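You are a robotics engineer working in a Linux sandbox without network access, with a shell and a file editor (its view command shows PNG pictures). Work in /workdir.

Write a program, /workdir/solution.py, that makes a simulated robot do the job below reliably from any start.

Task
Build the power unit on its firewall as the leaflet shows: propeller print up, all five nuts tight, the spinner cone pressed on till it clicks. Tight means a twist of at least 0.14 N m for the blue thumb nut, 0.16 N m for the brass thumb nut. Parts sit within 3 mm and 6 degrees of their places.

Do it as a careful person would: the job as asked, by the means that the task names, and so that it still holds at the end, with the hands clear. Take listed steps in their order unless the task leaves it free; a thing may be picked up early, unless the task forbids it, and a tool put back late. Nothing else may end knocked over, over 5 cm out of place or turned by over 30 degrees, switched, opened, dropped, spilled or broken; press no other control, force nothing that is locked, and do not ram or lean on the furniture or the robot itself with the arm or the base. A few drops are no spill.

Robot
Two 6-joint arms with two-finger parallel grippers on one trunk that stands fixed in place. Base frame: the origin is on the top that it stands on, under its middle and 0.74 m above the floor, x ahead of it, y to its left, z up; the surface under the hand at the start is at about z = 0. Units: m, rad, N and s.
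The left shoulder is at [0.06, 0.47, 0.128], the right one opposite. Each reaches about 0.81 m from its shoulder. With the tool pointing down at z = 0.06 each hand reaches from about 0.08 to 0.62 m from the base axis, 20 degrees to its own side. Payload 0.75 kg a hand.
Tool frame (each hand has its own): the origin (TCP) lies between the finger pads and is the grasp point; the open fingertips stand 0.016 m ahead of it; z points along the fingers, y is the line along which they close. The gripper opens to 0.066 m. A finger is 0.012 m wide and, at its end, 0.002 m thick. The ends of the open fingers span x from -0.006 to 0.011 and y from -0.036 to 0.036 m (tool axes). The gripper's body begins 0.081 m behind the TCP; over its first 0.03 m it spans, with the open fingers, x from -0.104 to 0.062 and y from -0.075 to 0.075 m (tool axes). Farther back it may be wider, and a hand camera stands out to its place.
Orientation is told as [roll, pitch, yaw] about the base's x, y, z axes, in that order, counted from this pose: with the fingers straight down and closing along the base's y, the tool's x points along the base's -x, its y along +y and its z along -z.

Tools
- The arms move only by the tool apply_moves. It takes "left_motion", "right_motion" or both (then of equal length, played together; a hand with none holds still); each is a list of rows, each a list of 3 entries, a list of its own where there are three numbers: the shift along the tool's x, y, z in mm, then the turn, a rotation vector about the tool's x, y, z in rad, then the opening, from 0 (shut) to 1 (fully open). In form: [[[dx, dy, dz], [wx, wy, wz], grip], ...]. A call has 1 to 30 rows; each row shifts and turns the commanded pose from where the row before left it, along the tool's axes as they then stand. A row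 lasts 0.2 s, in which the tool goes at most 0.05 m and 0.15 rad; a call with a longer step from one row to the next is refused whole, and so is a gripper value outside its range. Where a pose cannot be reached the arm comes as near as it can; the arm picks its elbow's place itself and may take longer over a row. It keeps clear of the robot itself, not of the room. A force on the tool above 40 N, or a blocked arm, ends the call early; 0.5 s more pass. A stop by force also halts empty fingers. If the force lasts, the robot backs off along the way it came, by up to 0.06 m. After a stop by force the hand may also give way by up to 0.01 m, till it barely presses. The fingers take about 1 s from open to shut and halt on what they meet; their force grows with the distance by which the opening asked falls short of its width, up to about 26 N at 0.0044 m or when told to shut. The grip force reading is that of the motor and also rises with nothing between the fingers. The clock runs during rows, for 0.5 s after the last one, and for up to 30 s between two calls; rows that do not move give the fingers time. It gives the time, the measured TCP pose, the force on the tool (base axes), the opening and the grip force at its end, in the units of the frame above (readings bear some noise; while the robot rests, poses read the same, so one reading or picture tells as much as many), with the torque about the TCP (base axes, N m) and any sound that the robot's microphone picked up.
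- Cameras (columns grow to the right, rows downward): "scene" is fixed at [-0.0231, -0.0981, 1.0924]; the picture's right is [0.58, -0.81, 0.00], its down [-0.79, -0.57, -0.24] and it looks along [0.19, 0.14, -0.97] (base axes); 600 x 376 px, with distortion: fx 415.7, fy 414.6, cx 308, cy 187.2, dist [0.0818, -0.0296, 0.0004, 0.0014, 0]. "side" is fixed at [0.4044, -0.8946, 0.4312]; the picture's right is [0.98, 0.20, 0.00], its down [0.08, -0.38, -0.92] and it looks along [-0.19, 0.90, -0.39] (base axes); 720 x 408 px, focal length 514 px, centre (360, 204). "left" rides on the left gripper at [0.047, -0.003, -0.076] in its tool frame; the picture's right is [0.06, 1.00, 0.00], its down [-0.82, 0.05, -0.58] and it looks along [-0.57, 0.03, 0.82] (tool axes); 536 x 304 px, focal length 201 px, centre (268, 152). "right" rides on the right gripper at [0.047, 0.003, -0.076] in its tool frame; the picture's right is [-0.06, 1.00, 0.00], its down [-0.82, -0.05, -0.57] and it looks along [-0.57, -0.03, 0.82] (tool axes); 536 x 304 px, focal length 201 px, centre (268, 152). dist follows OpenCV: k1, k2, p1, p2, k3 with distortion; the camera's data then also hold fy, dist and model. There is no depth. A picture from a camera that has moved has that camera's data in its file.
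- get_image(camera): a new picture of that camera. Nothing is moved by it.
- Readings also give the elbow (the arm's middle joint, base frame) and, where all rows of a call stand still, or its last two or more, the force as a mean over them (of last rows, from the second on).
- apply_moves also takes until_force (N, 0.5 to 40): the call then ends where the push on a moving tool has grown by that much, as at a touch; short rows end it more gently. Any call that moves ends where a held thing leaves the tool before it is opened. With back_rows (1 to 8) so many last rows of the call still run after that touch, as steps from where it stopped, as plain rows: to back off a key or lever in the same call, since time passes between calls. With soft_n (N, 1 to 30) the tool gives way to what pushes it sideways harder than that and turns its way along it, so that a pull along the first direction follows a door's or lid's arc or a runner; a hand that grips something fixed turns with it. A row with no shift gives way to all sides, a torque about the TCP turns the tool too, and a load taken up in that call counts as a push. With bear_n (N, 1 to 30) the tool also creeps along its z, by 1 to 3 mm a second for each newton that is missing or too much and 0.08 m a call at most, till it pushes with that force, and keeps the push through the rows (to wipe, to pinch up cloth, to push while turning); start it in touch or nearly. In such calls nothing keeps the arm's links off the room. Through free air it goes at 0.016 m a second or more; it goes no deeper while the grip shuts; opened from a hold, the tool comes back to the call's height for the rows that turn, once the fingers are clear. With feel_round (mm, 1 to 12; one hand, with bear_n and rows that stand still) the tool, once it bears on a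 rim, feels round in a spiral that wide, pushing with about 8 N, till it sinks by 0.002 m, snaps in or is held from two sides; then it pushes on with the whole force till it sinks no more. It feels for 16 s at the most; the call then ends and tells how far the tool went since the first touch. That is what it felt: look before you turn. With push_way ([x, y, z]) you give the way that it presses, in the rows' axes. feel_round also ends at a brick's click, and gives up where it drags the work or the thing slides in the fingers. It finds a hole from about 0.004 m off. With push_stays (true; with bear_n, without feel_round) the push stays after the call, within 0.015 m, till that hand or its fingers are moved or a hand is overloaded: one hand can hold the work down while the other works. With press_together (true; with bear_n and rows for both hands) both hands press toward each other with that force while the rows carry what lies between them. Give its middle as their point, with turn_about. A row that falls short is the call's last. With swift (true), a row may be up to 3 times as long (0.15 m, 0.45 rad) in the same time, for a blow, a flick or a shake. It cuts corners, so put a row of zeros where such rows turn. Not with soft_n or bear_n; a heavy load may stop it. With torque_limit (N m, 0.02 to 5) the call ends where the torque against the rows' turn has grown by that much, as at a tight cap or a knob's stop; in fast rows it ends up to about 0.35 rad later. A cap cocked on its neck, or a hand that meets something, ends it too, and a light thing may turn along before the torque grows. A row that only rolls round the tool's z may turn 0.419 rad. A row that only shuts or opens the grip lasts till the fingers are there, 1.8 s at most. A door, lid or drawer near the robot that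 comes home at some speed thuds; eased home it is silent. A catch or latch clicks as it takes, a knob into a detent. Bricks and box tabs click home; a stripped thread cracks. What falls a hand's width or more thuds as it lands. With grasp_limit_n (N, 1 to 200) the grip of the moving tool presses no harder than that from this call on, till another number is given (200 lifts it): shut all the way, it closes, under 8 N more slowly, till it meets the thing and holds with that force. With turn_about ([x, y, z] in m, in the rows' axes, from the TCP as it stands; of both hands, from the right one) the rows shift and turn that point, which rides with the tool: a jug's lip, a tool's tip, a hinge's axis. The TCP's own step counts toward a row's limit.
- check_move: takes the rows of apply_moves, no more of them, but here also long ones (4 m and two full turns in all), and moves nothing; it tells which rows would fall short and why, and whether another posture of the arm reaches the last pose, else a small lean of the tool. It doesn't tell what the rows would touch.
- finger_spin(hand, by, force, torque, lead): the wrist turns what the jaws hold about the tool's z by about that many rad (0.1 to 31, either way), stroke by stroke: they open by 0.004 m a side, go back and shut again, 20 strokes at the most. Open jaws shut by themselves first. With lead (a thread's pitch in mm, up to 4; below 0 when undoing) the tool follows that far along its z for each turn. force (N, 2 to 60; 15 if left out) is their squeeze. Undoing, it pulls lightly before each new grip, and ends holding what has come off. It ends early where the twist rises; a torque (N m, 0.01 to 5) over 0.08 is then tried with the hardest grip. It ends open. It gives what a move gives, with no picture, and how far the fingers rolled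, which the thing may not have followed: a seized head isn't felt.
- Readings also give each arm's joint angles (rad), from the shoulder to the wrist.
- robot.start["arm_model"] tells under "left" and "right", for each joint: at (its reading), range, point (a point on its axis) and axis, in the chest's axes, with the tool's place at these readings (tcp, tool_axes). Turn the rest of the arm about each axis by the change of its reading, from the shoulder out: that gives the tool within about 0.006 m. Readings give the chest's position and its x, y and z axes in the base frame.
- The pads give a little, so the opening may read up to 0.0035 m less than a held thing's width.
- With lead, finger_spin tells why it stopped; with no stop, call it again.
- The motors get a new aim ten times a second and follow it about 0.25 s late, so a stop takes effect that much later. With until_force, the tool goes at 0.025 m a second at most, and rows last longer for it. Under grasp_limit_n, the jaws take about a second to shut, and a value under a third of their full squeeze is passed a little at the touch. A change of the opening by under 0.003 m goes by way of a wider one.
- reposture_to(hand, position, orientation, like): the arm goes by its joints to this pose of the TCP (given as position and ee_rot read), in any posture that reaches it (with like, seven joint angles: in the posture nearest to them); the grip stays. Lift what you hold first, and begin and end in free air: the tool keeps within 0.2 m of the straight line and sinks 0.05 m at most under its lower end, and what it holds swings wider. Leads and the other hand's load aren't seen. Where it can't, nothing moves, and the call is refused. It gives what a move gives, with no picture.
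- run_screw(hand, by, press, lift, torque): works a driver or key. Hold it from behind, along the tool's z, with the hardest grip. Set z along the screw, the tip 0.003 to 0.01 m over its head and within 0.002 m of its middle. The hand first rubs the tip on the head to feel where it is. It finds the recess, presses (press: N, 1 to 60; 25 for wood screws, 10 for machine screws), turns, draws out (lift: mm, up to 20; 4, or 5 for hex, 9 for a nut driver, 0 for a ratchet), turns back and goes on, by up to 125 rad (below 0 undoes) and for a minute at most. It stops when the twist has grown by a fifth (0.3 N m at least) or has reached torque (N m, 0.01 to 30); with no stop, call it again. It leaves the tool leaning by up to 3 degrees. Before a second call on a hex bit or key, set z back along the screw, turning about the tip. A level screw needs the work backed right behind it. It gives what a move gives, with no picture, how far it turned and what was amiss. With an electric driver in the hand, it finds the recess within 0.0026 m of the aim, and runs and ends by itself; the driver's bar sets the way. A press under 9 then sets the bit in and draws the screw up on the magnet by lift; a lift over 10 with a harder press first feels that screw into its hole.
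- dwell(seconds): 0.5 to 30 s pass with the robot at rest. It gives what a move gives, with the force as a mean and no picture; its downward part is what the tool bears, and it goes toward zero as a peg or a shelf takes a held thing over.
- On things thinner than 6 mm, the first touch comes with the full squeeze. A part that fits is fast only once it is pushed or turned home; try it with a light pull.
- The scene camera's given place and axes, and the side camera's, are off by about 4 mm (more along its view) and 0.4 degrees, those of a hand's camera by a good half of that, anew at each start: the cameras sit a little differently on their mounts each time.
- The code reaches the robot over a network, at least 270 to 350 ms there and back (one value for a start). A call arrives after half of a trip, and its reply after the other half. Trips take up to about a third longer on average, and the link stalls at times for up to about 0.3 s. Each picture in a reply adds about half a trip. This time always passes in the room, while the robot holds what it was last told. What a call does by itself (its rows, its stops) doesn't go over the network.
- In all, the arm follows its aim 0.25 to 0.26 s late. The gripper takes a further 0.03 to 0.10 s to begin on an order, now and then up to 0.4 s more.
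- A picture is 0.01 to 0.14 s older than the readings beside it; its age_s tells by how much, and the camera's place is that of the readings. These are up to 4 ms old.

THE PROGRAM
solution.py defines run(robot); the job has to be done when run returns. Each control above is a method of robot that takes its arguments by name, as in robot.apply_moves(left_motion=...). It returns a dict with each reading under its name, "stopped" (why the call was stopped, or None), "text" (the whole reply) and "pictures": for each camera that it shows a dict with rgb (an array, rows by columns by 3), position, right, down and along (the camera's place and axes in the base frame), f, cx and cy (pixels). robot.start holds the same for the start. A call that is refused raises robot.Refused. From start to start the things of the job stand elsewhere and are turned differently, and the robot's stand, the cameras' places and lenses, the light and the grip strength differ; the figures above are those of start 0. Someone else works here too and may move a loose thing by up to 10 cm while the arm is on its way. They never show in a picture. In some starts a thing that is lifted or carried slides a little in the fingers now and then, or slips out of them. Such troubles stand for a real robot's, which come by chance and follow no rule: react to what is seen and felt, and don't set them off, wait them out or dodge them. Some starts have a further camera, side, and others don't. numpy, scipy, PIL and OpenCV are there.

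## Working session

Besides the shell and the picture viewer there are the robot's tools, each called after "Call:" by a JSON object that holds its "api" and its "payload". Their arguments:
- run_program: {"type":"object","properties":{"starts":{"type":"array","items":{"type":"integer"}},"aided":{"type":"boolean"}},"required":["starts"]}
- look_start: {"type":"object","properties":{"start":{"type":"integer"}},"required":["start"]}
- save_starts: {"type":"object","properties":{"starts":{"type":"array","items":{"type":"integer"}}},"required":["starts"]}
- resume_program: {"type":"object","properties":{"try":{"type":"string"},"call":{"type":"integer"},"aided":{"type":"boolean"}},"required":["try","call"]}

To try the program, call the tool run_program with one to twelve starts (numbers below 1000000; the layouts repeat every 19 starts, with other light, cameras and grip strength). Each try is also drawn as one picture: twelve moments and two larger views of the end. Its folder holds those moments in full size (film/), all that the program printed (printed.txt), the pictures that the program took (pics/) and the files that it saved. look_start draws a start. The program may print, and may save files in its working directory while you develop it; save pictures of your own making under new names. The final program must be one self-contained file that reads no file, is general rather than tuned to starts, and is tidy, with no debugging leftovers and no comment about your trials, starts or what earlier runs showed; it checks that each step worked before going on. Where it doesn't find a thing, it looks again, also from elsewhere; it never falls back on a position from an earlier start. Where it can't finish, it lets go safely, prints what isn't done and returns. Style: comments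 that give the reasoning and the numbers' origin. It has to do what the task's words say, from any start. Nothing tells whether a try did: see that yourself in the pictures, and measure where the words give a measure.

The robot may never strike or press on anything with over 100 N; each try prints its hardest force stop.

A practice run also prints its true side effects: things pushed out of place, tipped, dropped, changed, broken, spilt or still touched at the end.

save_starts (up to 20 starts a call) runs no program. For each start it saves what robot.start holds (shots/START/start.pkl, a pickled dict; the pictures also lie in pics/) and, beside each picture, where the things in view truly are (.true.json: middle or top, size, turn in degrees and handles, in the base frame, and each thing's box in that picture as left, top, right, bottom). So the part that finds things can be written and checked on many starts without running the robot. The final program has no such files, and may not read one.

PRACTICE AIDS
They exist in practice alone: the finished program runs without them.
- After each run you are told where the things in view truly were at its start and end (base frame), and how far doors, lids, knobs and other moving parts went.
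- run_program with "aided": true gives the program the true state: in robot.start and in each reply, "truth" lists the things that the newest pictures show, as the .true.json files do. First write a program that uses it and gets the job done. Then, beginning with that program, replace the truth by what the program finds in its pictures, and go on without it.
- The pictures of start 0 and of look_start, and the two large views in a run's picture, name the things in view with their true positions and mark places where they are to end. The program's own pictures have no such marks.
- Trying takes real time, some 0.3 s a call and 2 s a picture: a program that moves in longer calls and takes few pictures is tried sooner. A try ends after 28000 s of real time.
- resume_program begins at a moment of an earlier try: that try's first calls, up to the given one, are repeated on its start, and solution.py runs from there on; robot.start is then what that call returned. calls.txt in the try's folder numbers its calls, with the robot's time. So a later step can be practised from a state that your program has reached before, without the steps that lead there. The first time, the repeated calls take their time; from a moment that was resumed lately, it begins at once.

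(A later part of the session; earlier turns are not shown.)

```bash
cd /workdir && cat src/d_view.py src/e_room.py
```

```text
# ------------------------------------------------------------------------------------------------
# Pictures. Each one is matched to the board's ruling and the firewall's edges to get its true pose.
# ------------------------------------------------------------------------------------------------
def sample(image, uv):
    """The image at fractional pixel positions, 0 outside it."""
    flat = uv.reshape(-1, 2).astype(np.float32)
    grid = np.vstack([flat, np.zeros((1024 - len(flat) % 1024, 2), np.float32)]).reshape(-1, 1024, 2)
    values = cv2.remap(image, grid, None, cv2.INTER_LINEAR)
    return values.reshape((-1,) + image.shape[2:])[:len(flat)].reshape(uv.shape[:-1] + image.shape[2:])


def blur(image, sigma):
    return cv2.GaussianBlur(image, (0, 0), sigma)


def peaks(profiles, offsets):
    """The place, to a fraction of a step, and the height of each row's maximum (0 at a row's end)."""
    i, k = profiles[:, 1:-1].argmax(1) + 1, np.arange(len(profiles))
    a, b, c = profiles[k, i - 1], profiles[k, i], profiles[k, i + 1]
    between = np.clip(0.5 * (a - c) / np.minimum(a - 2 * b + c, -1e-9), -0.5, 0.5)
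    return offsets[i] + between * (offsets[1] - offsets[0]), b * ((b >= a) & (b >= c))


def _ruling():
    """Points on the board's lines with the lines' directions, but for those under the stand."""
    rows = [(x, y, 0, 1) for x in np.arange(-3, 4) * GRID for y in np.arange(-0.43, 0.431, 0.01)]
    rows += [(x, y, 1, 0) for y in np.arange(-8, 9) * GRID for x in np.arange(-0.155, 0.156, 0.01)]
    rows = np.array(rows) + np.r_[BOARD_MIDDLE, 0, 0]
    rows = rows[(abs(rows[:, :2]) > BASE_HALF + 0.01).any(1)]
    return np.c_[rows[:, :2], np.full(len(rows), BOARD_TOP)], np.c_[rows[:, 2:], np.zeros(len(rows))]


def _ply_edges():
    """Points on the firewall's outline, anticlockwise, but for those under its two clamps."""
    points, ways = [], []
    for k in range(4):
        out, way = heading(k * np.pi / 2), heading((k + 1) * np.pi / 2)
        for s in np.arange(-0.048, 0.049, 0.004):
            if k % 2 == 0 or abs(s) > 0.014:
                points.append(out * PLY_HALF + way * s + PLY_TOP * EZ)
                ways.append(way)
    return np.array(points), np.array(ways)


RULING, PLY_EDGES = _ruling(), _ply_edges()


class View:
    """A hand camera's picture with the camera's true pose C."""

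    def __init__(self, picture, C):
        self.rgb, self.C = picture["rgb"].astype(np.float32), C
        self.f, self.centre = picture["f"], np.array([picture["cx"], picture["cy"]]) - 0.5
        self.size = np.array(self.rgb.shape[1::-1])
        self.hidden = np.zeros(self.rgb.shape[:2], np.uint8)

    def hide_fingers(self, tool, width):
        for side in (1, -1):
            outline = cv2.convexHull(self.project(apply(tool, finger_points(width, side))).astype(np.float32))
            cv2.fillConvexPoly(self.hidden, outline.round().astype(np.int32), 1)
        self.hidden = cv2.dilate(self.hidden, np.ones((5, 5), np.uint8))

    def project(self, points, C=None):
        C = self.C if C is None else C
        local = (points - C[:3, 3]) @ C[:3, :3]
        return local[..., :2] / np.maximum(local[..., 2:], 1e-3) * self.f + self.centre

    def ray(self, uv):
        local = (np.asarray(uv, float) - self.centre) / self.f
        return np.concatenate([local, np.ones(local.shape[:-1] + (1,))], -1) @ self.C[:3, :3].T

    def on_plane(self, uv, z):
        ray = self.ray(uv)
        return self.C[:3, 3] + ray * ((z - self.C[2, 3]) / np.minimum(ray[..., 2:], -1e-3))

    def shows(self, uv, margin=2):
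        inside = ((uv > margin) & (uv < self.size - 1 - margin)).all(-1)
        at = np.clip(uv + 0.5, 0, self.size - 1).astype(int)
        return inside & (self.hidden[at[..., 1], at[..., 0]] == 0)

    @cached_property
    def features(self):
        """Images, by name, that depend little on the light: the table and the board count as grey."""
        uv = np.mgrid[4:self.size[0]:8, 4:self.size[1]:8].reshape(2, -1).T
        xy, colours = self.on_plane(uv, 0)[:, :2], self.rgb[uv[:, 1], uv[:, 0]]
        grey = self.shows(uv) & (xy > WORK_AREA[0]).all(1) & (xy < WORK_AREA[1]).all(1) & (colours.min(1) > 45)
        r, g, b = cv2.split(blur(self.rgb, 0.5) / (np.median(colours[grey], axis=0) if grey.sum() > 30 else 130))
        light, window = np.log((r + g + b) / 3 + 0.15), np.ones((11, 11), np.uint8)
        return {"light": light, "dark": -light, "blue": (b - r) / (b + r + 0.15),
                "yellow": (g - b) / (g + b + 0.15), "red": (r - g) / (r + g + 0.15),
                "pit": cv2.morphologyEx(light, cv2.MORPH_BLACKHAT, window),
                "gleam": cv2.morphologyEx(light, cv2.MORPH_TOPHAT, window)}

    def across(self, image, points, ways, reach, along):
        """Profiles of the image across projected lines: those points that show, their pixels,
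        the pixel normals (to the right of the way, seen from above), the offsets, the profiles."""
        uv = self.project(points)
        keep = self.shows(uv) & (length(points - self.C[:3, 3]) < 0.55)
        points, uv = points[keep], uv[keep]
        tangent = unit(self.project(points + ways[keep] * MM) - uv)
        normal = np.c_[-tangent[:, 1], tangent[:, 0]]
        offsets = np.arange(-reach - 1, reach + 1.01, 0.5)
        grid = (uv[:, None, None] + offsets[:, None, None] * normal[:, None, None]
                + np.arange(-along, along + 1)[:, None] * tangent[:, None, None])
        return points, uv, normal, offsets, sample(image, grid).mean(2)


class BoardMatch:
    """Finds a view's camera pose from the ruling and the firewall, starting from a prediction."""

    def __init__(self, view, stand):
        self.view, self.stand = view, stand
        # The ruling is thin, a few percent lighter than the grey board: a top-hat of the log image.
        grey = blur(np.log(view.rgb.mean(2) + 8), 0.8)
        lines = grey - cv2.morphologyEx(grey, cv2.MORPH_OPEN, np.ones((9, 9), np.uint8))
        smooth = np.log(blur(view.rgb, 1) + 8)
        tint = smooth - smooth.mean(2, keepdims=True)
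        plain = (smooth.mean(2) > np.log(70)) & (abs(tint).max(2) < 0.15) & (view.hidden == 0)
        self.plain = cv2.erode(plain.astype(np.uint8), np.ones((7, 7), np.uint8))
        self.lines = np.clip(lines - cv2.blur(lines, (15, 15)), -0.06, 0.06) * self.plain
        self.wood = blur(view.rgb[..., :2].mean(2) - view.rgb[..., 2], 0.6)

    def _ruling_matches(self, reach):
        """Points that are found within reach (px): the points, normals, pixels found, weights."""
        points, uv, normal, offsets, profiles = self.view.across(self.lines, *RULING, reach, 4)
        where, height = peaks(profiles, offsets)
        keep = height > 0.008
        return points[keep], normal[keep], (uv + where[:, None] * normal)[keep], np.minimum(height[keep] / 0.03, 1)

    def _ply_matches(self, stand, reach):
        points, ways = apply(stand, PLY_EDGES[0]), PLY_EDGES[1] @ stand[:3, :3].T
        # Where the plywood's side shows, its outline isn't that of its top.
        sharp = (unit(self.view.C[:3, 3] - points) * np.cross(ways, EZ)).sum(1) < 0.1
        points, uv, normal, offsets, profiles = self.view.across(self.wood, points[sharp], ways[sharp], reach + 0.5, 2)
        where, height = peaks(profiles[:, :-2] - profiles[:, 2:], offsets[1:-1])
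        uv = uv + where[:, None] * normal
        keep = (height > 12) & self.view.shows(uv + 3 * normal) & self.view.shows(uv - 3 * normal)
        return points[keep], normal[keep], uv[keep], np.ones(keep.sum())

    def _refine(self, C, predicted, firmness, reaches):
        view = self.view
        for reach in reaches:
            view.C = C
            points, normal, uv, weight = map(np.concatenate, zip(self._ruling_matches(reach), self._ply_matches(self.stand, reach)))
            for _ in range(3):
                error = ((view.project(points, C) - uv) * normal).sum(1)
                J = np.array([((view.project(points, nudged(C, d)) - uv) * normal).sum(1) - error
                              for d in 1e-5 * np.eye(6)]).T / 1e-5
                # 0.6 px of noise a point, and next to no say for points that are far off.
                W = weight / (1 + (error / max(reach / 2, 0.7)) ** 2) ** 2 / 0.6 ** 2
                information, slope = J.T @ (J * W[:, None]), J.T @ (W * error)
                step = -np.linalg.solve(information + firmness, slope + firmness @ difference(C, predicted))
                C = nudged(C, step)
        off = difference(C, predicted)
        support = (weight * np.exp(-2 * error ** 2)).sum()
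        return support - min(off @ firmness @ off, 100) / 2, support, weight.sum(), C, information, slope + information @ step

    def _guesses(self, predicted, cov):
        """The likeliest of many poses drawn about the prediction, by a blurred copy of the lines."""
        view = self.view
        soft = blur(np.maximum(self.lines, 0), 1.5)
        soft = (soft - cv2.blur(soft, (17, 17))) * self.plain
        edge = length(np.dstack([cv2.Sobel(blur(self.wood, 1.5), -1, *d) for d in ((1, 0), (0, 1))]))
        edge = np.minimum(edge / 100, 1) * 0.02
        draws = np.random.default_rng(0).multivariate_normal(np.zeros(6), cov, 2500, method="eigh")
        poses = np.array([nudged(predicted, x) for x in draws])
        scores = np.zeros(len(poses))
        for image, points in ((soft, RULING[0][::2]), (edge, apply(self.stand, PLY_EDGES[0][::2]))):
            points = points[(abs(view.project(points, predicted) - view.centre) < view.centre + 20).all(1)]
            local = (points - poses[:, None, :3, 3]) @ poses[:, :3, :3]
            scores += sample(image, local[..., :2] / np.maximum(local[..., 2:], 1e-3) * view.f + view.centre).sum(1)
        return list(poses[np.argsort(-scores)[:6]])

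    def fit(self, predicted, cov, guesses=None):
        """Sets the view's pose; gives what Calibration.add needs, or None if the match is poor."""
        firmness = np.linalg.inv(cov)
        sure = np.sqrt(np.trace(cov[:3, :3])) / 0.15 + np.sqrt(np.trace(cov[3:, 3:])) < 3 / self.view.f
        if sure:
            fits = [self._refine(predicted, predicted, firmness, (3, 2, 1.5))]
        else:
            guesses = guesses or [predicted] + self._guesses(predicted, cov)
            fits = [self._refine(C, predicted, firmness, (6, 4, 3, 2, 1.5)) for C in guesses]
        _, support, total, C, information, slope = max(fits, key=lambda fit: fit[0])
        good = support > (15 if sure else 70) and support > 0.65 * total
        self.view.C = C if good else predicted
        return (C, information, slope) if good else None

    def _follow_stand(self, stand, reaches):
        view, firmness = self.view, np.diag(np.array([0.003, 0.003, 3 * DEG]) ** -2)
        for reach in reaches:
            points, normal, uv, _ = self._ply_matches(stand, reach)
            error = ((view.project(points) - uv) * normal).sum(1)
            ways = EX, EY, np.cross(EZ, points - stand[:3, 3])
            J = np.array([((view.project(points + 1e-5 * way) - uv) * normal).sum(1) - error for way in ways]).T / 1e-5
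            step = np.zeros(3)
            for _ in range(4):
                W = 1 / (1 + ((error + J @ step) / max(reach / 2, 0.7)) ** 2) ** 2 / 0.6 ** 2
                H = J.T @ (J * W[:, None]) + firmness
                step = -np.linalg.solve(H, J.T @ (W * error) + firmness @ difference(stand, self.stand)[[0, 1, 5]])
            stand = nudged(stand, np.r_[step[:2], 0, 0, 0, step[2]])
        return np.exp(-2 * error ** 2).sum(), np.sqrt(np.diag(np.linalg.inv(H))), stand

    def stand_pose(self):
        """The stand isn't fixed to the board, and may creep while a nut is tightened. Gives its pose,
        or None if the view doesn't show enough of the firewall's edges."""
        fits = [self._follow_stand(self.stand, (3, 2, 1.5))]
        fits += [self._follow_stand(pose(shift) @ self.stand, (9, 6, 3, 2, 1.5)) for shift in [np.zeros(3), *ring(0.01, 0, 6)]]
        support, spread, stand = max(fits, key=lambda fit: fit[0] - 1000 * length(difference(fit[2], self.stand)[:2]))
        return stand if support > 18 and (spread < [0.0003, 0.0003, 0.4 * DEG]).all() else None

    def first_fit(self, predicted, cov):
        """As fit, while the stand's place is not yet known: the ruling repeats, so the search starts
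        from a square of wood in a dark frame."""
        view, step = self.view, 0.004
        axis = np.arange(-0.3, 0.3, step)
        plane = np.stack(np.meshgrid(axis, axis, [PLY_TOP], indexing="ij"), -1)[:, :, 0]
        wood = sample(np.clip(self.wood / (view.rgb.mean(2) + 20) * 5 - 0.5, 0, 1), view.project(plane))
        inner, outer = int(2 * PLY_HALF / step) | 1, int(0.14 / step) | 1
        fill = cv2.blur(wood, (inner, inner))
        score = fill - (cv2.blur(wood, (outer, outer)) * outer ** 2 - fill * inner ** 2) / (outer ** 2 - inner ** 2)
        if score.max() < 0.45:
            return None
        C = nudged(predicted, np.r_[-plane[np.unravel_index(score.argmax(), score.shape)][:2], 0, 0, 0, 0])
        orbit = np.vstack([np.cross(np.eye(3), C[:3, 3] - PLY_TOP * EZ).T, np.eye(3)])    # round the firewall
        spread = orbit @ orbit.T * 0.045 ** 2 + np.diag([0.003] * 3 + [0.002] * 3) ** 2
        return self.fit(predicted, cov, [C] + self._guesses(C, spread))


# ------------------------------------------------------------------------------------------------
# Keeping clear. A solid is a row: the middle and the half sides of an upright box, a radius that is
# added round it sideways, and a padding added all round. That covers boxes, posts and balls.
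# ------------------------------------------------------------------------------------------------
def box(low, high):
    return np.r_[np.add(low, high) / 2, np.subtract(high, low) / 2, 0, 0]


def post(xy, radius, top, padding=0.0):
    return np.r_[xy[:2], top / 2, 0, 0, top / 2, radius, padding]


def ball_solids(balls):
    return np.c_[balls[:, :3], np.zeros((len(balls), 4)), balls[:, 3]]


# A loose part may be moved unseen, so the hands travel above the tallest: the motor ends at 0.09 m.
HIGH = 0.1
CLUTTER = box((-1, -1, 0), (1, 1, HIGH - 0.017))


FLOORS = 4       # the first so many solids: the table, the board, the stand's base and the firewall


def fixed_solids(arms):
    solids = [box((-1, -1, -0.1), (1, 1, 0)), box((*(BOARD_MIDDLE - BOARD_HALF), 0), (*(BOARD_MIDDLE + BOARD_HALF), BOARD_TOP)),
              box((*-BASE_HALF, 0), (*BASE_HALF, BASE_TOP)), box((-PLY_HALF, -PLY_HALF, 0), (PLY_HALF, PLY_HALF, PLY_TOP))]
    solids += [box((0.36, -1, 0), (1, 1, 1)), box((-1, 0.635, 0), (1, 1, 1))]               # the walls
    solids += [post((0, side * 0.056), 0.012, 0.044) for side in (1, -1)]                   # the clamps
    solids += [post(xy, 0.003, STUD_TOP) for xy in STUDS] + [post(xy, 0.003, 0.029) for xy in PEGS]
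    solids += [post(xy, radius, top) for xy in RESTS for radius, top in ((0.009, REST_TOP), (0.003, 0.034))]
    # The leaflet leans back by 28 degrees; it may stand some centimetres to either side.
    solids += [box((0.165 + 0.53 * z, -0.28, z), (0.4, 0.28, z + 0.03)) for z in np.arange(0, 0.28, 0.03)]
    return np.vstack(solids + [own_solids(arms, 0.25)])


def own_solids(arms, share=1.0):
    """The arms' feet and the mast, which leans back, with a share of the room the robot keeps from them."""
    mast = arms[0].cal.foot()[:3, 3]
    solids = [post(mast, 0.045, 0.04, 0.012), post(mast, 0.028, 0.1, 0.02), post(mast - 0.02 * EX, 0.025, 0.6, 0.02)]
    for arm in arms:
        solids += [post(arm.shoulder, 0.068, 0.155, 0.031), post(arm.shoulder, 0.098, 0.018, 0.02)]
    return np.array(solids) * np.r_[np.ones(7), share]


def clearance(balls, solids):
    """The least gap between any of the balls (x, y, z, radius) and any of the solids."""
    def gaps(points, solids):
        out = np.maximum(abs(points[:, None] - solids[:, :3]) - solids[:, 3:6], 0)
        return np.hypot(np.maximum(np.hypot(out[..., 0], out[..., 1]) - solids[:, 6], 0), out[..., 2]) - solids[:, 7]
    low, high = balls[:, :3].min(0), balls[:, :3].max(0)
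    near = (abs(solids[:, :3] - (low + high) / 2) < (high - low) / 2 + solids[:, 3:6] + 0.06 + balls[:, 3].max()
            + solids[:, 6:].sum(1, keepdims=True)).all(1)
    return (gaps(balls[:, :3], solids[near]) - balls[:, 3:]).min(initial=0.06)


def hand_balls(width, load=np.zeros((0, 4))):
    """The hand and its load as balls in the tool frame. Their radii are the margin that the hand's
    pose calls for: 1.5 mm at the fingertips, and 2.5 degrees about them."""
    points = np.vstack([finger_points(width, 1), finger_points(width, -1), BODY])
    return np.vstack([np.c_[points, 0.0015 + 0.044 * length(points - TIP)], load])


def placed(M, balls):
    return np.c_[apply(M, balls[:, :3]), balls[:, 3]]


def body_clearance(arm, q, balls, solids):
    """The gap at the joints q of the arm's links, and of its hand to the robot itself, which the robot
    judges by its uncalibrated readings. The upper arm ends in a corner 0.06 m behind the elbow."""
    M, points, axes = arm.chain.links(q)
    corner = points[1] + turn(-0.2 * axes[1]) @ (points[2] - points[1])
    links = np.c_[[corner, points[2], points[3], (points[3] + points[4]) / 2, points[4]], np.full(5, 0.04)]
    foot = arm.cal.foot()
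    return min(clearance(placed(foot @ M, balls), arm.keep_out), clearance(placed(foot, links), solids))


def arm_clearance(arm, q, balls, solids):
    return min(clearance(placed(arm.cal.tool(q), balls), solids), body_clearance(arm, q, balls, solids))


def route(arm, goal, balls, solids):
    """Joint angles to run through on the way to goal: the lowest way that keeps clear, so that
    what is carried has not far to fall. Both ends may lie nearer to things than the rest."""
    def lifted(q, z):
        M = arm.cal.tool(q)
        inward = unit((arm.shoulder - M[:3, 3]) * [1, 1, 0])
        for share in (0, 0.5, -0.5, 1, -1, 2):
            up = arm.joints(pose(max(z - M[2, 3], 0) * (EZ + share * inward)) @ M, q)
            if up is not None and arm_clearance(arm, up, balls, solids) > min(ends):
                return up
        return q

    def worst(knots):
        """By how much the way falls short of the wanted gap; an overlap counts fivefold."""
        stations = np.concatenate([np.linspace(a, b, int(abs(b - a) @ REACH_PER_JOINT / 0.02) + 2)[1:]
                                   for a, b in zip([arm.q] + knots, knots)])
        from_ends = [np.maximum(0, abs(stations - end) @ REACH_PER_JOINT - 0.02) for end in (arm.q, goal)]
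        wanted = np.minimum(0.015, np.minimum(ends[0] + 0.1 * from_ends[0], ends[1] + 0.1 * from_ends[1]))
        least = 0.0
        for q, want in zip(stations, wanted):
            gap = arm_clearance(arm, q, balls, solids)
            least = min(least, gap - want + 4 * min(gap - min(want, 0), 0))
            if least < best[0]:
                break
        return least

    ends = [min(arm_clearance(arm, q, balls, solids), 0.01) - 0.002 for q in (arm.q, goal)]
    lowest = min(arm.cal.tool(q)[2, 3] for q in (arm.q, goal))
    ways = [lambda: [goal]] + [lambda z=z: [lifted(arm.q, z), lifted(goal, z), goal]
                               for z in np.arange(lowest + 0.03, 0.3, 0.035)]
    # Last resort: draw the arm in to a middling posture, and swing and roll it there.
    ways.append(lambda: [lifted(arm.q, 0.2)] + [np.r_[q[0], -0.25, 1.7, 0, 1.75, q[5]] for q in (arm.q, goal)]
                + [lifted(goal, 0.2), goal])
    best = -np.inf, None
    for way in ways:
        knots = way()
        best = max(best, (worst(knots), knots), key=lambda pair: pair[0])
        if best[0] >= 0:
            break
    if best[0] < -0.025:
        raise NoWay(f"no clear way for the {arm.side} arm")
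    return best[1]


REACH_PER_JOINT = np.array([0.45, 0.45, 0.35, 0.2, 0.2, 0.12])      # the hand's travel per radian, about


def strain(q):
    """A cost for postures in which the arm is imprecise or has little room left."""
    return (6 * max(0.8 - q[2], 0) + 2 * max(q[2] - 2.2, 0) + 2 * max(0.7 - q[4], 0) + 2 * max(q[4] - 2, 0)
            + 0.3 * abs(q[3]) + 0.1 * abs(q[5]) + 2 * max(abs(q[5]) - 2.6, 0))


def viewpoints(arm, point, solids, distance, elevation=58 * DEG):
    """Postures from which the camera sees the point between the open fingers, one for each side
    that allows it: (cost, the camera's bearing, joints)."""
    found, balls, all_solids = [], hand_balls(OPEN), np.vstack([solids, CLUTTER])
    for yaw in np.arange(0, 2 * np.pi, 30 * DEG):
        for extra, (farther, steeper, off_axis) in enumerate(
                [(0, 0, 32), (0, 0, 15), (0.03, 10, 38), (0.04, -12, 15), (0.07, 15, 38), (0.1, 0, 20)]):
            up = min(elevation + steeper * DEG, 85 * DEG)
            M = hand_pose(np.zeros(3), yaw, np.pi / 2 - up - off_axis * DEG)
            sight = np.sin(up) * EZ - np.cos(up) * heading(yaw)
            M[:3, 3] = point + (distance + farther) * sight - M[:3, :3] @ arm.cal.eye()[:3, 3]
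            M = raised(M, max(HIGH - apply(M, TIP)[2], 0))
            q = arm.joints(M)
            if q is not None and arm_clearance(arm, q, balls, all_solids) > 0.008:
                blocked = clearance(np.c_[point + np.outer(np.arange(0.03, 0.2, 0.015), sight), np.zeros(12)], solids) < 0.004
                found.append((0.35 * extra + 0.5 * strain(q) + 2 * blocked, yaw, q))
                break
    return found
```

```bash
cd /workdir && cat src/f_parts.py
```

```text
# ------------------------------------------------------------------------------------------------
# The parts. Each has its frame at the middle of its foot, with z along its hole; sizes are in mm.
# In a picture a part is a few convex pieces, whose outlines show as steps in one feature image.
# ------------------------------------------------------------------------------------------------
# step: inside less outside, for a plain edge (signed unless either is set; 0 for a piece that only
# hides others). face: 0 for a body; 1 or -1 for a mark that shows from above its top or below its
# foot; GLINT for the bright streak along a metal part that lies on its side.
Piece = namedtuple("Piece", "points feature step face either hole", defaults=(0, False, False))
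GLINT = 2
# A patch that gives a part away: above this level in a feature, so many mm^2 large, so high up.
Clue = namedtuple("Clue", "feature level least most height")


def lathe(*profile, at=(0, 0), n=24):
    return MM * (np.vstack([ring(radius, z, n) for radius, z in profile]) + [*at, 0])


def ball_ring(count, radius, z, size):
    return MM * np.c_[ring(radius, z, count), np.full(count, size)]


def holes(radius, top):
    return [Piece(lathe((radius, z), n=16), "light", -0.4, face, hole=True) for z, face in ((top, 1), (0, -1))]


@dataclass(eq=False)
class Kind:
    name: str
    count: int
    pieces: list
    clues: list
    balls: np.ndarray        # its bulk, for keeping clear of it
    pinch: float             # how high above its foot the fingers hold it
    width: float             # its width there
    symmetry: int = 0        # it looks the same so many times in a turn; 0 if round
    resting: tuple = ()      # the tilts (degrees), other than upright, in which it lies on a level floor
    leaning: tuple = ()      # about those in which it leans on something, such as the board's edge
    reversible: bool = False
    weight: float = 0.0      # N, where it matters to the arm
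    taper: float = 0.0       # how much narrower it may be where the fingers hold it after a slide

    def __post_init__(self):
        self.points = np.vstack([piece.points for piece in self.pieces])
        self.radius, self.height = length(self.points[:, :2]).max(), self.points[:, 2].max()
        self.middle = pose(self.height / 2 * EZ)

    @cached_property
    def on_pin(self):
        """The same with a stud or the shaft in its hole, which then doesn't look black."""
        return replace(self, pieces=[piece for piece in self.pieces if not piece.hole])


def _spacer():
    pieces = [Piece(lathe((6.5, 0), (6.5, 25)), "light", 0.15, either=True), *holes(2.3, 25)]
    pieces += [Piece(lathe((6.5, z)), "light", 0.15, face, True) for z, face in ((25, 1), (0, -1))]
    pieces += [Piece(lathe((2, 0), (2, 25), n=8), "light", 0.3, GLINT)]
    return Kind("spacer", 4, pieces, [Clue("pit", 0.45, 4, 70, 25), Clue("gleam", 0.3, 30, 250, 10)],
                np.vstack([ball_ring(1, 0, z, 7.5) for z in (5, 12.5, 20)]), 0.015, 0.013, resting=(90,), reversible=True)


def _nut(name, count, radius, collar, hole, feature, step):
    # Coloured edges show about 0.4 mm inside their true place.
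    pieces = [Piece(lathe((radius - 0.5, 3.8), (radius - 0.5, 11.7)), feature, step), *holes(hole, 11.7),
              Piece(lathe((collar, 0), (collar, 3.8)), feature, step)]
    pieces += [Piece(lathe((r, z)), "light", 0.2, face, True)
               for r, z, face in ((radius - 0.2, 11.7, 1), (radius - 0.2, 3.8, -1), (collar, 0, -1))]
    return Kind(name, count, pieces, [Clue(feature, step, 0.8 * radius ** 2, 9 * radius ** 2, 8)],
                ball_ring(8, radius - 5, 6.5, 6), 0.008, 2 * radius * MM, resting=(90, 180), leaning=(40, 140))


def _motor():
    pieces = [Piece(lathe((20.5, 32.6), (20.5, 34.8), (12, 43)), "red", 0.25, 1),
              Piece(lathe((20.5, 4), (20.5, 33)), "light", 0), Piece(lathe((4, 43), (4, 78), n=8), "light", 0)]
    pieces += [Piece(lathe((8, 0), (8, 3.2), at=xy / MM, n=16), "light", -0.2) for xy in STUDS]
    bar = MM * np.array([[x, y, z] for x in (-52, 52) for y in (-6.1, 6.1) for z in (0, 3.2)])
    pieces += [Piece(bar @ turn(side * np.pi / 4 * EZ), "light", -0.2) for side in (1, -1)]
    arms = [placed(pose(R=turn(np.pi / 4 * EZ)), ball_ring(4, radius, 0, 8)) for radius in (28, 40, 53)]
    balls = [ball_ring(6, 9, 22, 13), ball_ring(1, 0, 33, 14)] + [ball_ring(1, 0, z, 5) for z in (50, 58, 66, 74)]
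    return Kind("motor", 1, pieces, [Clue("red", 0.35, 400, 3000, 35)], np.vstack(arms + balls), 0.026, 0.042, 4,
                leaning=(12,), weight=2.3)


def _disc(name, radius, thickness, step, either, clues):
    balls = [ball_ring(int(r), r, thickness - 4, 4) for r in np.arange(radius - 3, 4, -7)]
    pieces = [Piece(lathe((radius, 0), (radius, thickness), n=36), "light", step, either=either)]
    return Kind(name, 1, pieces, clues, np.vstack(balls), thickness / 2 * MM, 2 * radius * MM,
                leaning=(15,), reversible=True)


def _propeller():
    # Along a blade: the distance from the hub, the half width, and how far the twist lifts one edge.
    blade = np.array([[11, 6.7, 1], [30, 9.9, 2.6], [50, 12.7, 2.6], [75, 13.9, 1.7], [105, 12, 1.2],
                      [124, 8.9, 1], [135, 4.6, 1], [141, 0.5, 0]])
    edges = MM * np.array([[x, side * y, 5.5 + side * lift] for x, y, lift in blade for side in (1, -1)])
    pieces = [Piece(edges * [side, side, 1], "blue", -0.08) for side in (1, -1)]
    pieces += [Piece(lathe((11.3, 0), (11.3, 11)), "blue", -0.08), *holes(3.7, 11)]
    x = np.arange(-135, 136, 9)
    balls = MM * np.c_[x, 0 * x, np.full(len(x), 5.5), np.interp(abs(x), *blade.T[:2]).clip(8)]
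    return Kind("propeller", 1, pieces, [Clue("yellow", 0.08, 3000, 8000, 6)], balls, 0.006, 0.022, 2, leaning=(8,))


def _cone():
    profile = [(24.4, 0), (23.5, 12), (21.6, 22), (18.7, 30), (15.3, 38), (11.2, 45), (6.7, 51), (1.5, 54)]
    # A slot for the blades, 24 wide and 12 high, runs through its foot along x and leaves two skirts.
    skirt = MM * np.array([[r * np.sin(a), r * np.cos(a), z] for r, z in profile[:2]
                           for a in np.linspace(-1, 1, 9) * np.arccos(12 / r)])
    pieces = [Piece(lathe(*profile[1:]), "yellow", 0.25)]
    pieces += [Piece(skirt * [1, side, 1], "yellow", 0.25) for side in (1, -1)]
    balls = [ball_ring(10, 18, 7, 8), ball_ring(1, 0, 20, 23), ball_ring(1, 0, 44, 13)]
    return Kind("cone", 1, pieces, [Clue("yellow", 0.45, 900, 4500, 22)], np.vstack(balls), 0.016, 0.048, 2,
                resting=(118,), leaning=(20,), taper=0.005)


SPACER, MOTOR, PROPELLER, CONE = _spacer(), _motor(), _propeller(), _cone()
BLUE_NUT = _nut("blue nut", 4, 10, 6.5, 2.2, "blue", 0.2)
BRASS_NUT = _nut("brass nut", 1, 12.5, 7.8, 3.8, "yellow", 0.14)
BACKPLATE = _disc("backplate", 25.5, 4, -0.2, False, [Clue("dark", 0.15, 1200, 3200, 3)])
WASHER = _disc("washer", 11, 3, 0.12, True, [Clue("gleam", 0.15, 60, 500, 3), Clue("pit", 0.2, 15, 120, 3)])
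KINDS = [MOTOR, CONE, PROPELLER, BLUE_NUT, BACKPLATE, BRASS_NUT, WASHER, SPACER]      # the plainest to see first


@dataclass(eq=False)
class Part:
    kind: Kind
    pose: np.ndarray = None      # None while its place is unknown
    fitted: bool = False         # it sits in its place in the unit

    @property
    def middle(self):
        return apply(self.pose, self.kind.middle[:3, 3])

    @property
    def balls(self):
        return np.zeros((0, 4)) if self.pose is None else placed(self.pose, self.kind.balls)


def outline(kind, P, view):
    """Where the part's edges would show at the pose P. For each piece that shows: the piece, points
    along its outline (part frame), their pixels, and the outward normals there."""
    eye = apply(inverse(P), view.C[:3, 3])
    hulls = []
    for piece in kind.pieces:
        if abs(P[2, 2]) < 0.5 if piece.face == GLINT else piece.face * (unit(eye - piece.points[0])[2] - 0.3 * piece.face) >= 0:
            uv = view.project(apply(P, piece.points))
            order = cv2.convexHull(uv.astype(np.float32), returnPoints=False).ravel()
            order = np.r_[order, order[0]]
            sides = np.diff(uv[order], axis=0)
            hulls.append((piece, piece.points[order], uv[order], unit(sides[:, ::-1] * [1, -1]), length(sides)))
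    for piece, points, uv, normals, sides in hulls:
        if piece.step and len(sides) > 2:
            ends = np.r_[0, np.cumsum(sides)]
            count = int(np.clip(ends[-1] / 2.5, 12, 60))
            i, t = np.divmod(np.interp((np.arange(count) + 0.5) / count * ends[-1], ends, np.arange(len(ends))), 1)
            i = i.astype(int)
            points = points[i] + t[:, None] * (points[i + 1] - points[i])
            at, normals = view.project(apply(P, points)), normals[i]
            keep = view.shows(at + 1.5 * normals) & view.shows(at - 1.5 * normals)
            for other, _, corners, out, _ in hulls:
                if other is not piece and other.face == piece.face == 0:
                    keep &= ((at + normals) @ out.T - (corners[:-1] * out).sum(1)).max(1) > 0
            if keep.any():
                yield piece, points[keep], at[keep], normals[keep]


# merit: edge points found less a share of those missed; shares: the share found, for each view that
# has the part in sight.
Fit = namedtuple("Fit", "pose merit shares")


def fit_part(kind, prior, cov, views, reaches=(0.004, 0.002, 0, 0), guess=None, halo=0.001):
    """Fits a part to the edges in the views, given a prior pose with the covariance of the shift and
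    turn of its middle. Edges are sought within each of the reaches (m) in turn, 1.5 px at least.
    Its outline may show too large or small by about halo (px), which mustn't be taken for distance."""
    start, firmness = prior @ kind.middle, np.diag(np.r_[np.zeros(6), halo ** -2])
    firmness[:6, :6] = np.linalg.inv(cov)
    M, swell = start if guess is None else guess @ kind.middle, 0.0
    for reach in reaches:
        P = M @ inverse(kind.middle)
        rows, merit, shares = [np.zeros((0, 10))], 0.0, []
        for view in views:
            span = max(1.5, reach * view.f / length(M[:3, 3] - view.C[:3, 3]))
            offsets = np.arange(-np.ceil(span) - 1.5, np.ceil(span) + 1.6, 0.5)
            found = []
            for piece, points, uv, normals in outline(kind, P, view):
                swells = np.full(len(uv), float(piece.face == 0))
                grid = uv[:, None] + (offsets + swell * swells[:, None])[..., None] * normals[:, None]
                profiles = sample(view.features[piece.feature], grid)
                steps = (profiles[:, :-4] - profiles[:, 4:]) / piece.step
                error, height = peaks((abs(steps) if piece.either else steps) / (1 + (offsets[2:-2] / span) ** 2 / 4), offsets[2:-2])
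                strength = np.clip(height, 0, 1)
                world = apply(P, points)
                local = (world - view.C[:3, 3]) @ view.C[:3, :3]
                slope = np.c_[normals, -(normals * local[:, :2]).sum(1) / local[:, 2]] * view.f / local[:, 2:] @ view.C[:3, :3].T
                rows.append(np.c_[slope, np.cross(world - M[:3, 3], slope), swells, error, strength ** 2, np.full(len(uv), span)])
                found.append(strength * np.exp(-error ** 2))
            found = np.concatenate(found + [[]])
            if len(found) >= 10:
                merit += max((found - 0.3).sum(), 0)
                shares.append(found.mean())
        J, (error, weight, span) = np.vstack(rows)[:, :7], np.vstack(rows)[:, 7:].T
        step = np.zeros(7)
        for _ in range(3):
            # 1 px of noise a point, as neighbours err alike, and next to no say for those far off.
            W = weight / (1 + ((J @ step - error) / (0.7 * span)) ** 2) ** 2
            H = J.T @ (J * W[:, None]) + firmness
            step = np.linalg.solve(H, J.T @ (W * error) - firmness @ np.r_[difference(M, start), swell])
        M, swell = nudged(M, step[:6]), swell + step[6]
    return Fit(M @ inverse(kind.middle), merit, np.array(shares))


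def tilt_of(P):
    return np.arccos(np.clip(P[2, 2], -1, 1))


def on_floor(kind, xy, R, floor):
    """The pose in which a part with the axes R has its middle over xy and touches a level floor."""
    return pose(np.r_[xy[:2] - (R @ kind.middle[:3, 3])[:2], floor - (kind.points @ R[2]).min()], R)


LEVEL = np.diag([0.01, 0.01, 0.00012, 0.2 * DEG, 0.2 * DEG, 0.5]) ** 2     # of a part that stands flat
LOOSE = np.diag([0.01, 0.01, 0.004, 0.3, 0.3, 0.5]) ** 2


def best_fit(kind, guesses, views):
    """The best fit from several (pose, covariance). Only the likeliest few are seen through."""
    wide = min(0.004 + 0.15 * kind.radius, 0.012)
    rough = [(fit_part(kind, P, cov, views, (wide, wide / 2, 0.002)), P, cov) for P, cov in guesses]
    rough.sort(key=lambda item: -item[0].merit)
    return max((fit_part(kind, P, cov, views, (0.003, 0.002, 0, 0), fit.pose) for fit, P, cov in rough[:3]),
               key=lambda fit: fit.merit)


def streak(P, view):
    """How much brighter than its sides and ends the glint along a lying spacer is (log of the light)."""
    side = unit(np.cross(P[:3, 2], P[:3, 3] - view.C[:3, 3]))
    line = apply(P, np.outer(np.r_[-6, 3:23:3, 31] * MM, EZ))
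    light = sample(view.features["light"], view.project(line + np.arange(-9, 10)[:, None, None] * MM * side))
    along, beyond = light[:, 1:-1], light[5:-5, [0, -1]].max(1)
    return np.minimum(np.median(along[5:-5] - np.maximum(along[:-10], along[10:]), axis=1), along[5:-5].mean(1) - beyond).max()


def recognise(kind, xy, views):
    """How a part of this kind lies near xy, if there is one. It counts as lying on the level unless
    leaning explains the pictures clearly better."""
    floors = set(floor_at(np.r_[xy[:2], 0] + np.vstack([ring(0, 0, 1), ring(0.009, 0, 8)])))
    steps = int(kind.radius / 0.009) + 3
    spins = [turn(2 * np.pi / kind.symmetry * k / steps * EZ) for k in range(steps)] if kind.symmetry else [np.eye(3)]

    def attitudes(tilt):
        ways = [0] if tilt == 180 else range(0, 180 if kind.reversible and tilt == 90 else 360, 30 if kind.reversible else 45)
        return [turn(way * DEG * EZ) @ turn(tilt * DEG * EY) @ R for way in ways for R in spins[::2]]

    def rolling(R):
        return LEVEL + np.outer(*[np.r_[0, 0, 0, 0.5 * R[:, 2]]] * 2) + np.diag([0, 0, 0.0004, DEG, DEG, 0]) ** 2 * (abs(R[2, 2]) < 0.9)

    best = best_fit(kind, [(on_floor(kind, xy, R, z), LEVEL) for z in floors for R in spins], views)
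    if kind.resting:
        other = best_fit(kind, [(on_floor(kind, xy, R, z), rolling(R)) for z in floors
                                for tilt in kind.resting for R in attitudes(tilt)], views)
        best = max(best, other, key=lambda fit: fit.merit)
    # A thin disc shows its tilt too poorly for that, unless there is a ledge under it to lean on.
    ledge = np.ptp(floor_at(np.r_[xy[:2], 0] + ring(kind.radius + 0.003, 0, 12))) > 0
    if kind.leaning and REST_TOP not in floors and (ledge or kind.height > 0.005):
        other = best_fit(kind, [(best.pose, LOOSE)] + [(on_floor(kind, xy, R, min(floors)), LOOSE)
                                                       for tilt in kind.leaning for R in attitudes(tilt)], views)
        if other.merit > 1.1 * best.merit + 2 and other.pose[:3, 2] @ best.pose[:3, 2] < np.cos(4 * DEG):
            best = other
    if kind is SPACER and abs(best.pose[2, 2]) < 0.5 and views:
        # Its sides mirror the table and hardly show, which the glint makes up for.
        best = best._replace(shares=best.shares + np.clip(np.mean([streak(best.pose, view) for view in views]), 0, 0.3))
    return best


SURE = 0.58      # parts that are there show 0.6 to 0.95 of their edges; other things 0.5 at most


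def sureness(fit):
    """The share of its edges found in the better half of the views; others may be blocked."""
    return np.sort(fit.shares)[len(fit.shares) // 2 - (len(fit.shares) == 2):].mean() if len(fit.shares) else 0.0


def clue_places(kind, views):
    """Places at which the views show a clue to this kind of part, the most steadily seen first."""
    places = []
    for view in views:
        for clue in kind.clues:
            mask = (view.features[clue.feature] > clue.level) & (view.hidden == 0)
            _, _, stats, middles = cv2.connectedComponentsWithStats(mask.astype(np.uint8))
            points = view.on_plane(middles[1:], clue.height * MM)
            for floor in (BOARD_TOP, BASE_TOP, PLY_TOP):
                higher = view.on_plane(middles[1:], floor + clue.height * MM)
                points = np.where(floor_at(higher)[:, None] >= floor, higher, points)
            sight = points - view.C[:3, 3]
            depth = sight @ view.C[:3, 2]
            area = stats[1:, 4] * (depth / view.f / MM) ** 2 * depth / length(sight)
            keep = (area > clue.least) & (area < clue.most) & (length(sight) < 0.42) & (unit(sight)[:, 2] < -0.5)
            places += list(points[keep & (points[:, :2] > WORK_AREA[0]).all(1) & (points[:, :2] < WORK_AREA[1]).all(1), :2])
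    places, groups = np.array(places).reshape(-1, 2), []
    near = length(places[:, None] - places) < 0.005 + 0.3 * kind.radius
    while near.any():
        group = near[near.sum(1).argmax()].copy()
        groups.append(np.r_[np.median(places[group], axis=0), BOARD_TOP, group.sum()])
        near[group], near[:, group] = False, False
    groups = np.array(groups).reshape(-1, 4)
    chances = sum(view.shows(view.project(groups[:, :3])) & (length(groups[:, :3] - view.C[:3, 3]) < 0.42) for view in views)
    return [group[:2] for group in groups[np.argsort(-groups[:, 3] / (chances + 2))]]


def best_views(views, point, count=4):
    """The views that have a point in plain sight: near ones first, and from different sides."""
    def cost(view):
        sight = point - view.C[:3, 3]
        return length(sight) * (2 + unit(sight)[2] + sum(max(unit(sight) @ way - 0.85, 0) * 3 for way in ways))

    left = [view for view in views if (point - view.C[:3, 3]) @ view.C[:3, 2] > 0.03
            and length(point - view.C[:3, 3]) < 0.45 and view.shows(view.project(point + ring(0.004, 0, 4)), 4).all()]
    chosen, ways = [], []
    while left and len(chosen) < count:
        chosen.append(min(left, key=cost))
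        left.remove(chosen[-1])
        ways.append(unit(point - chosen[-1].C[:3, 3]))
    return chosen
```

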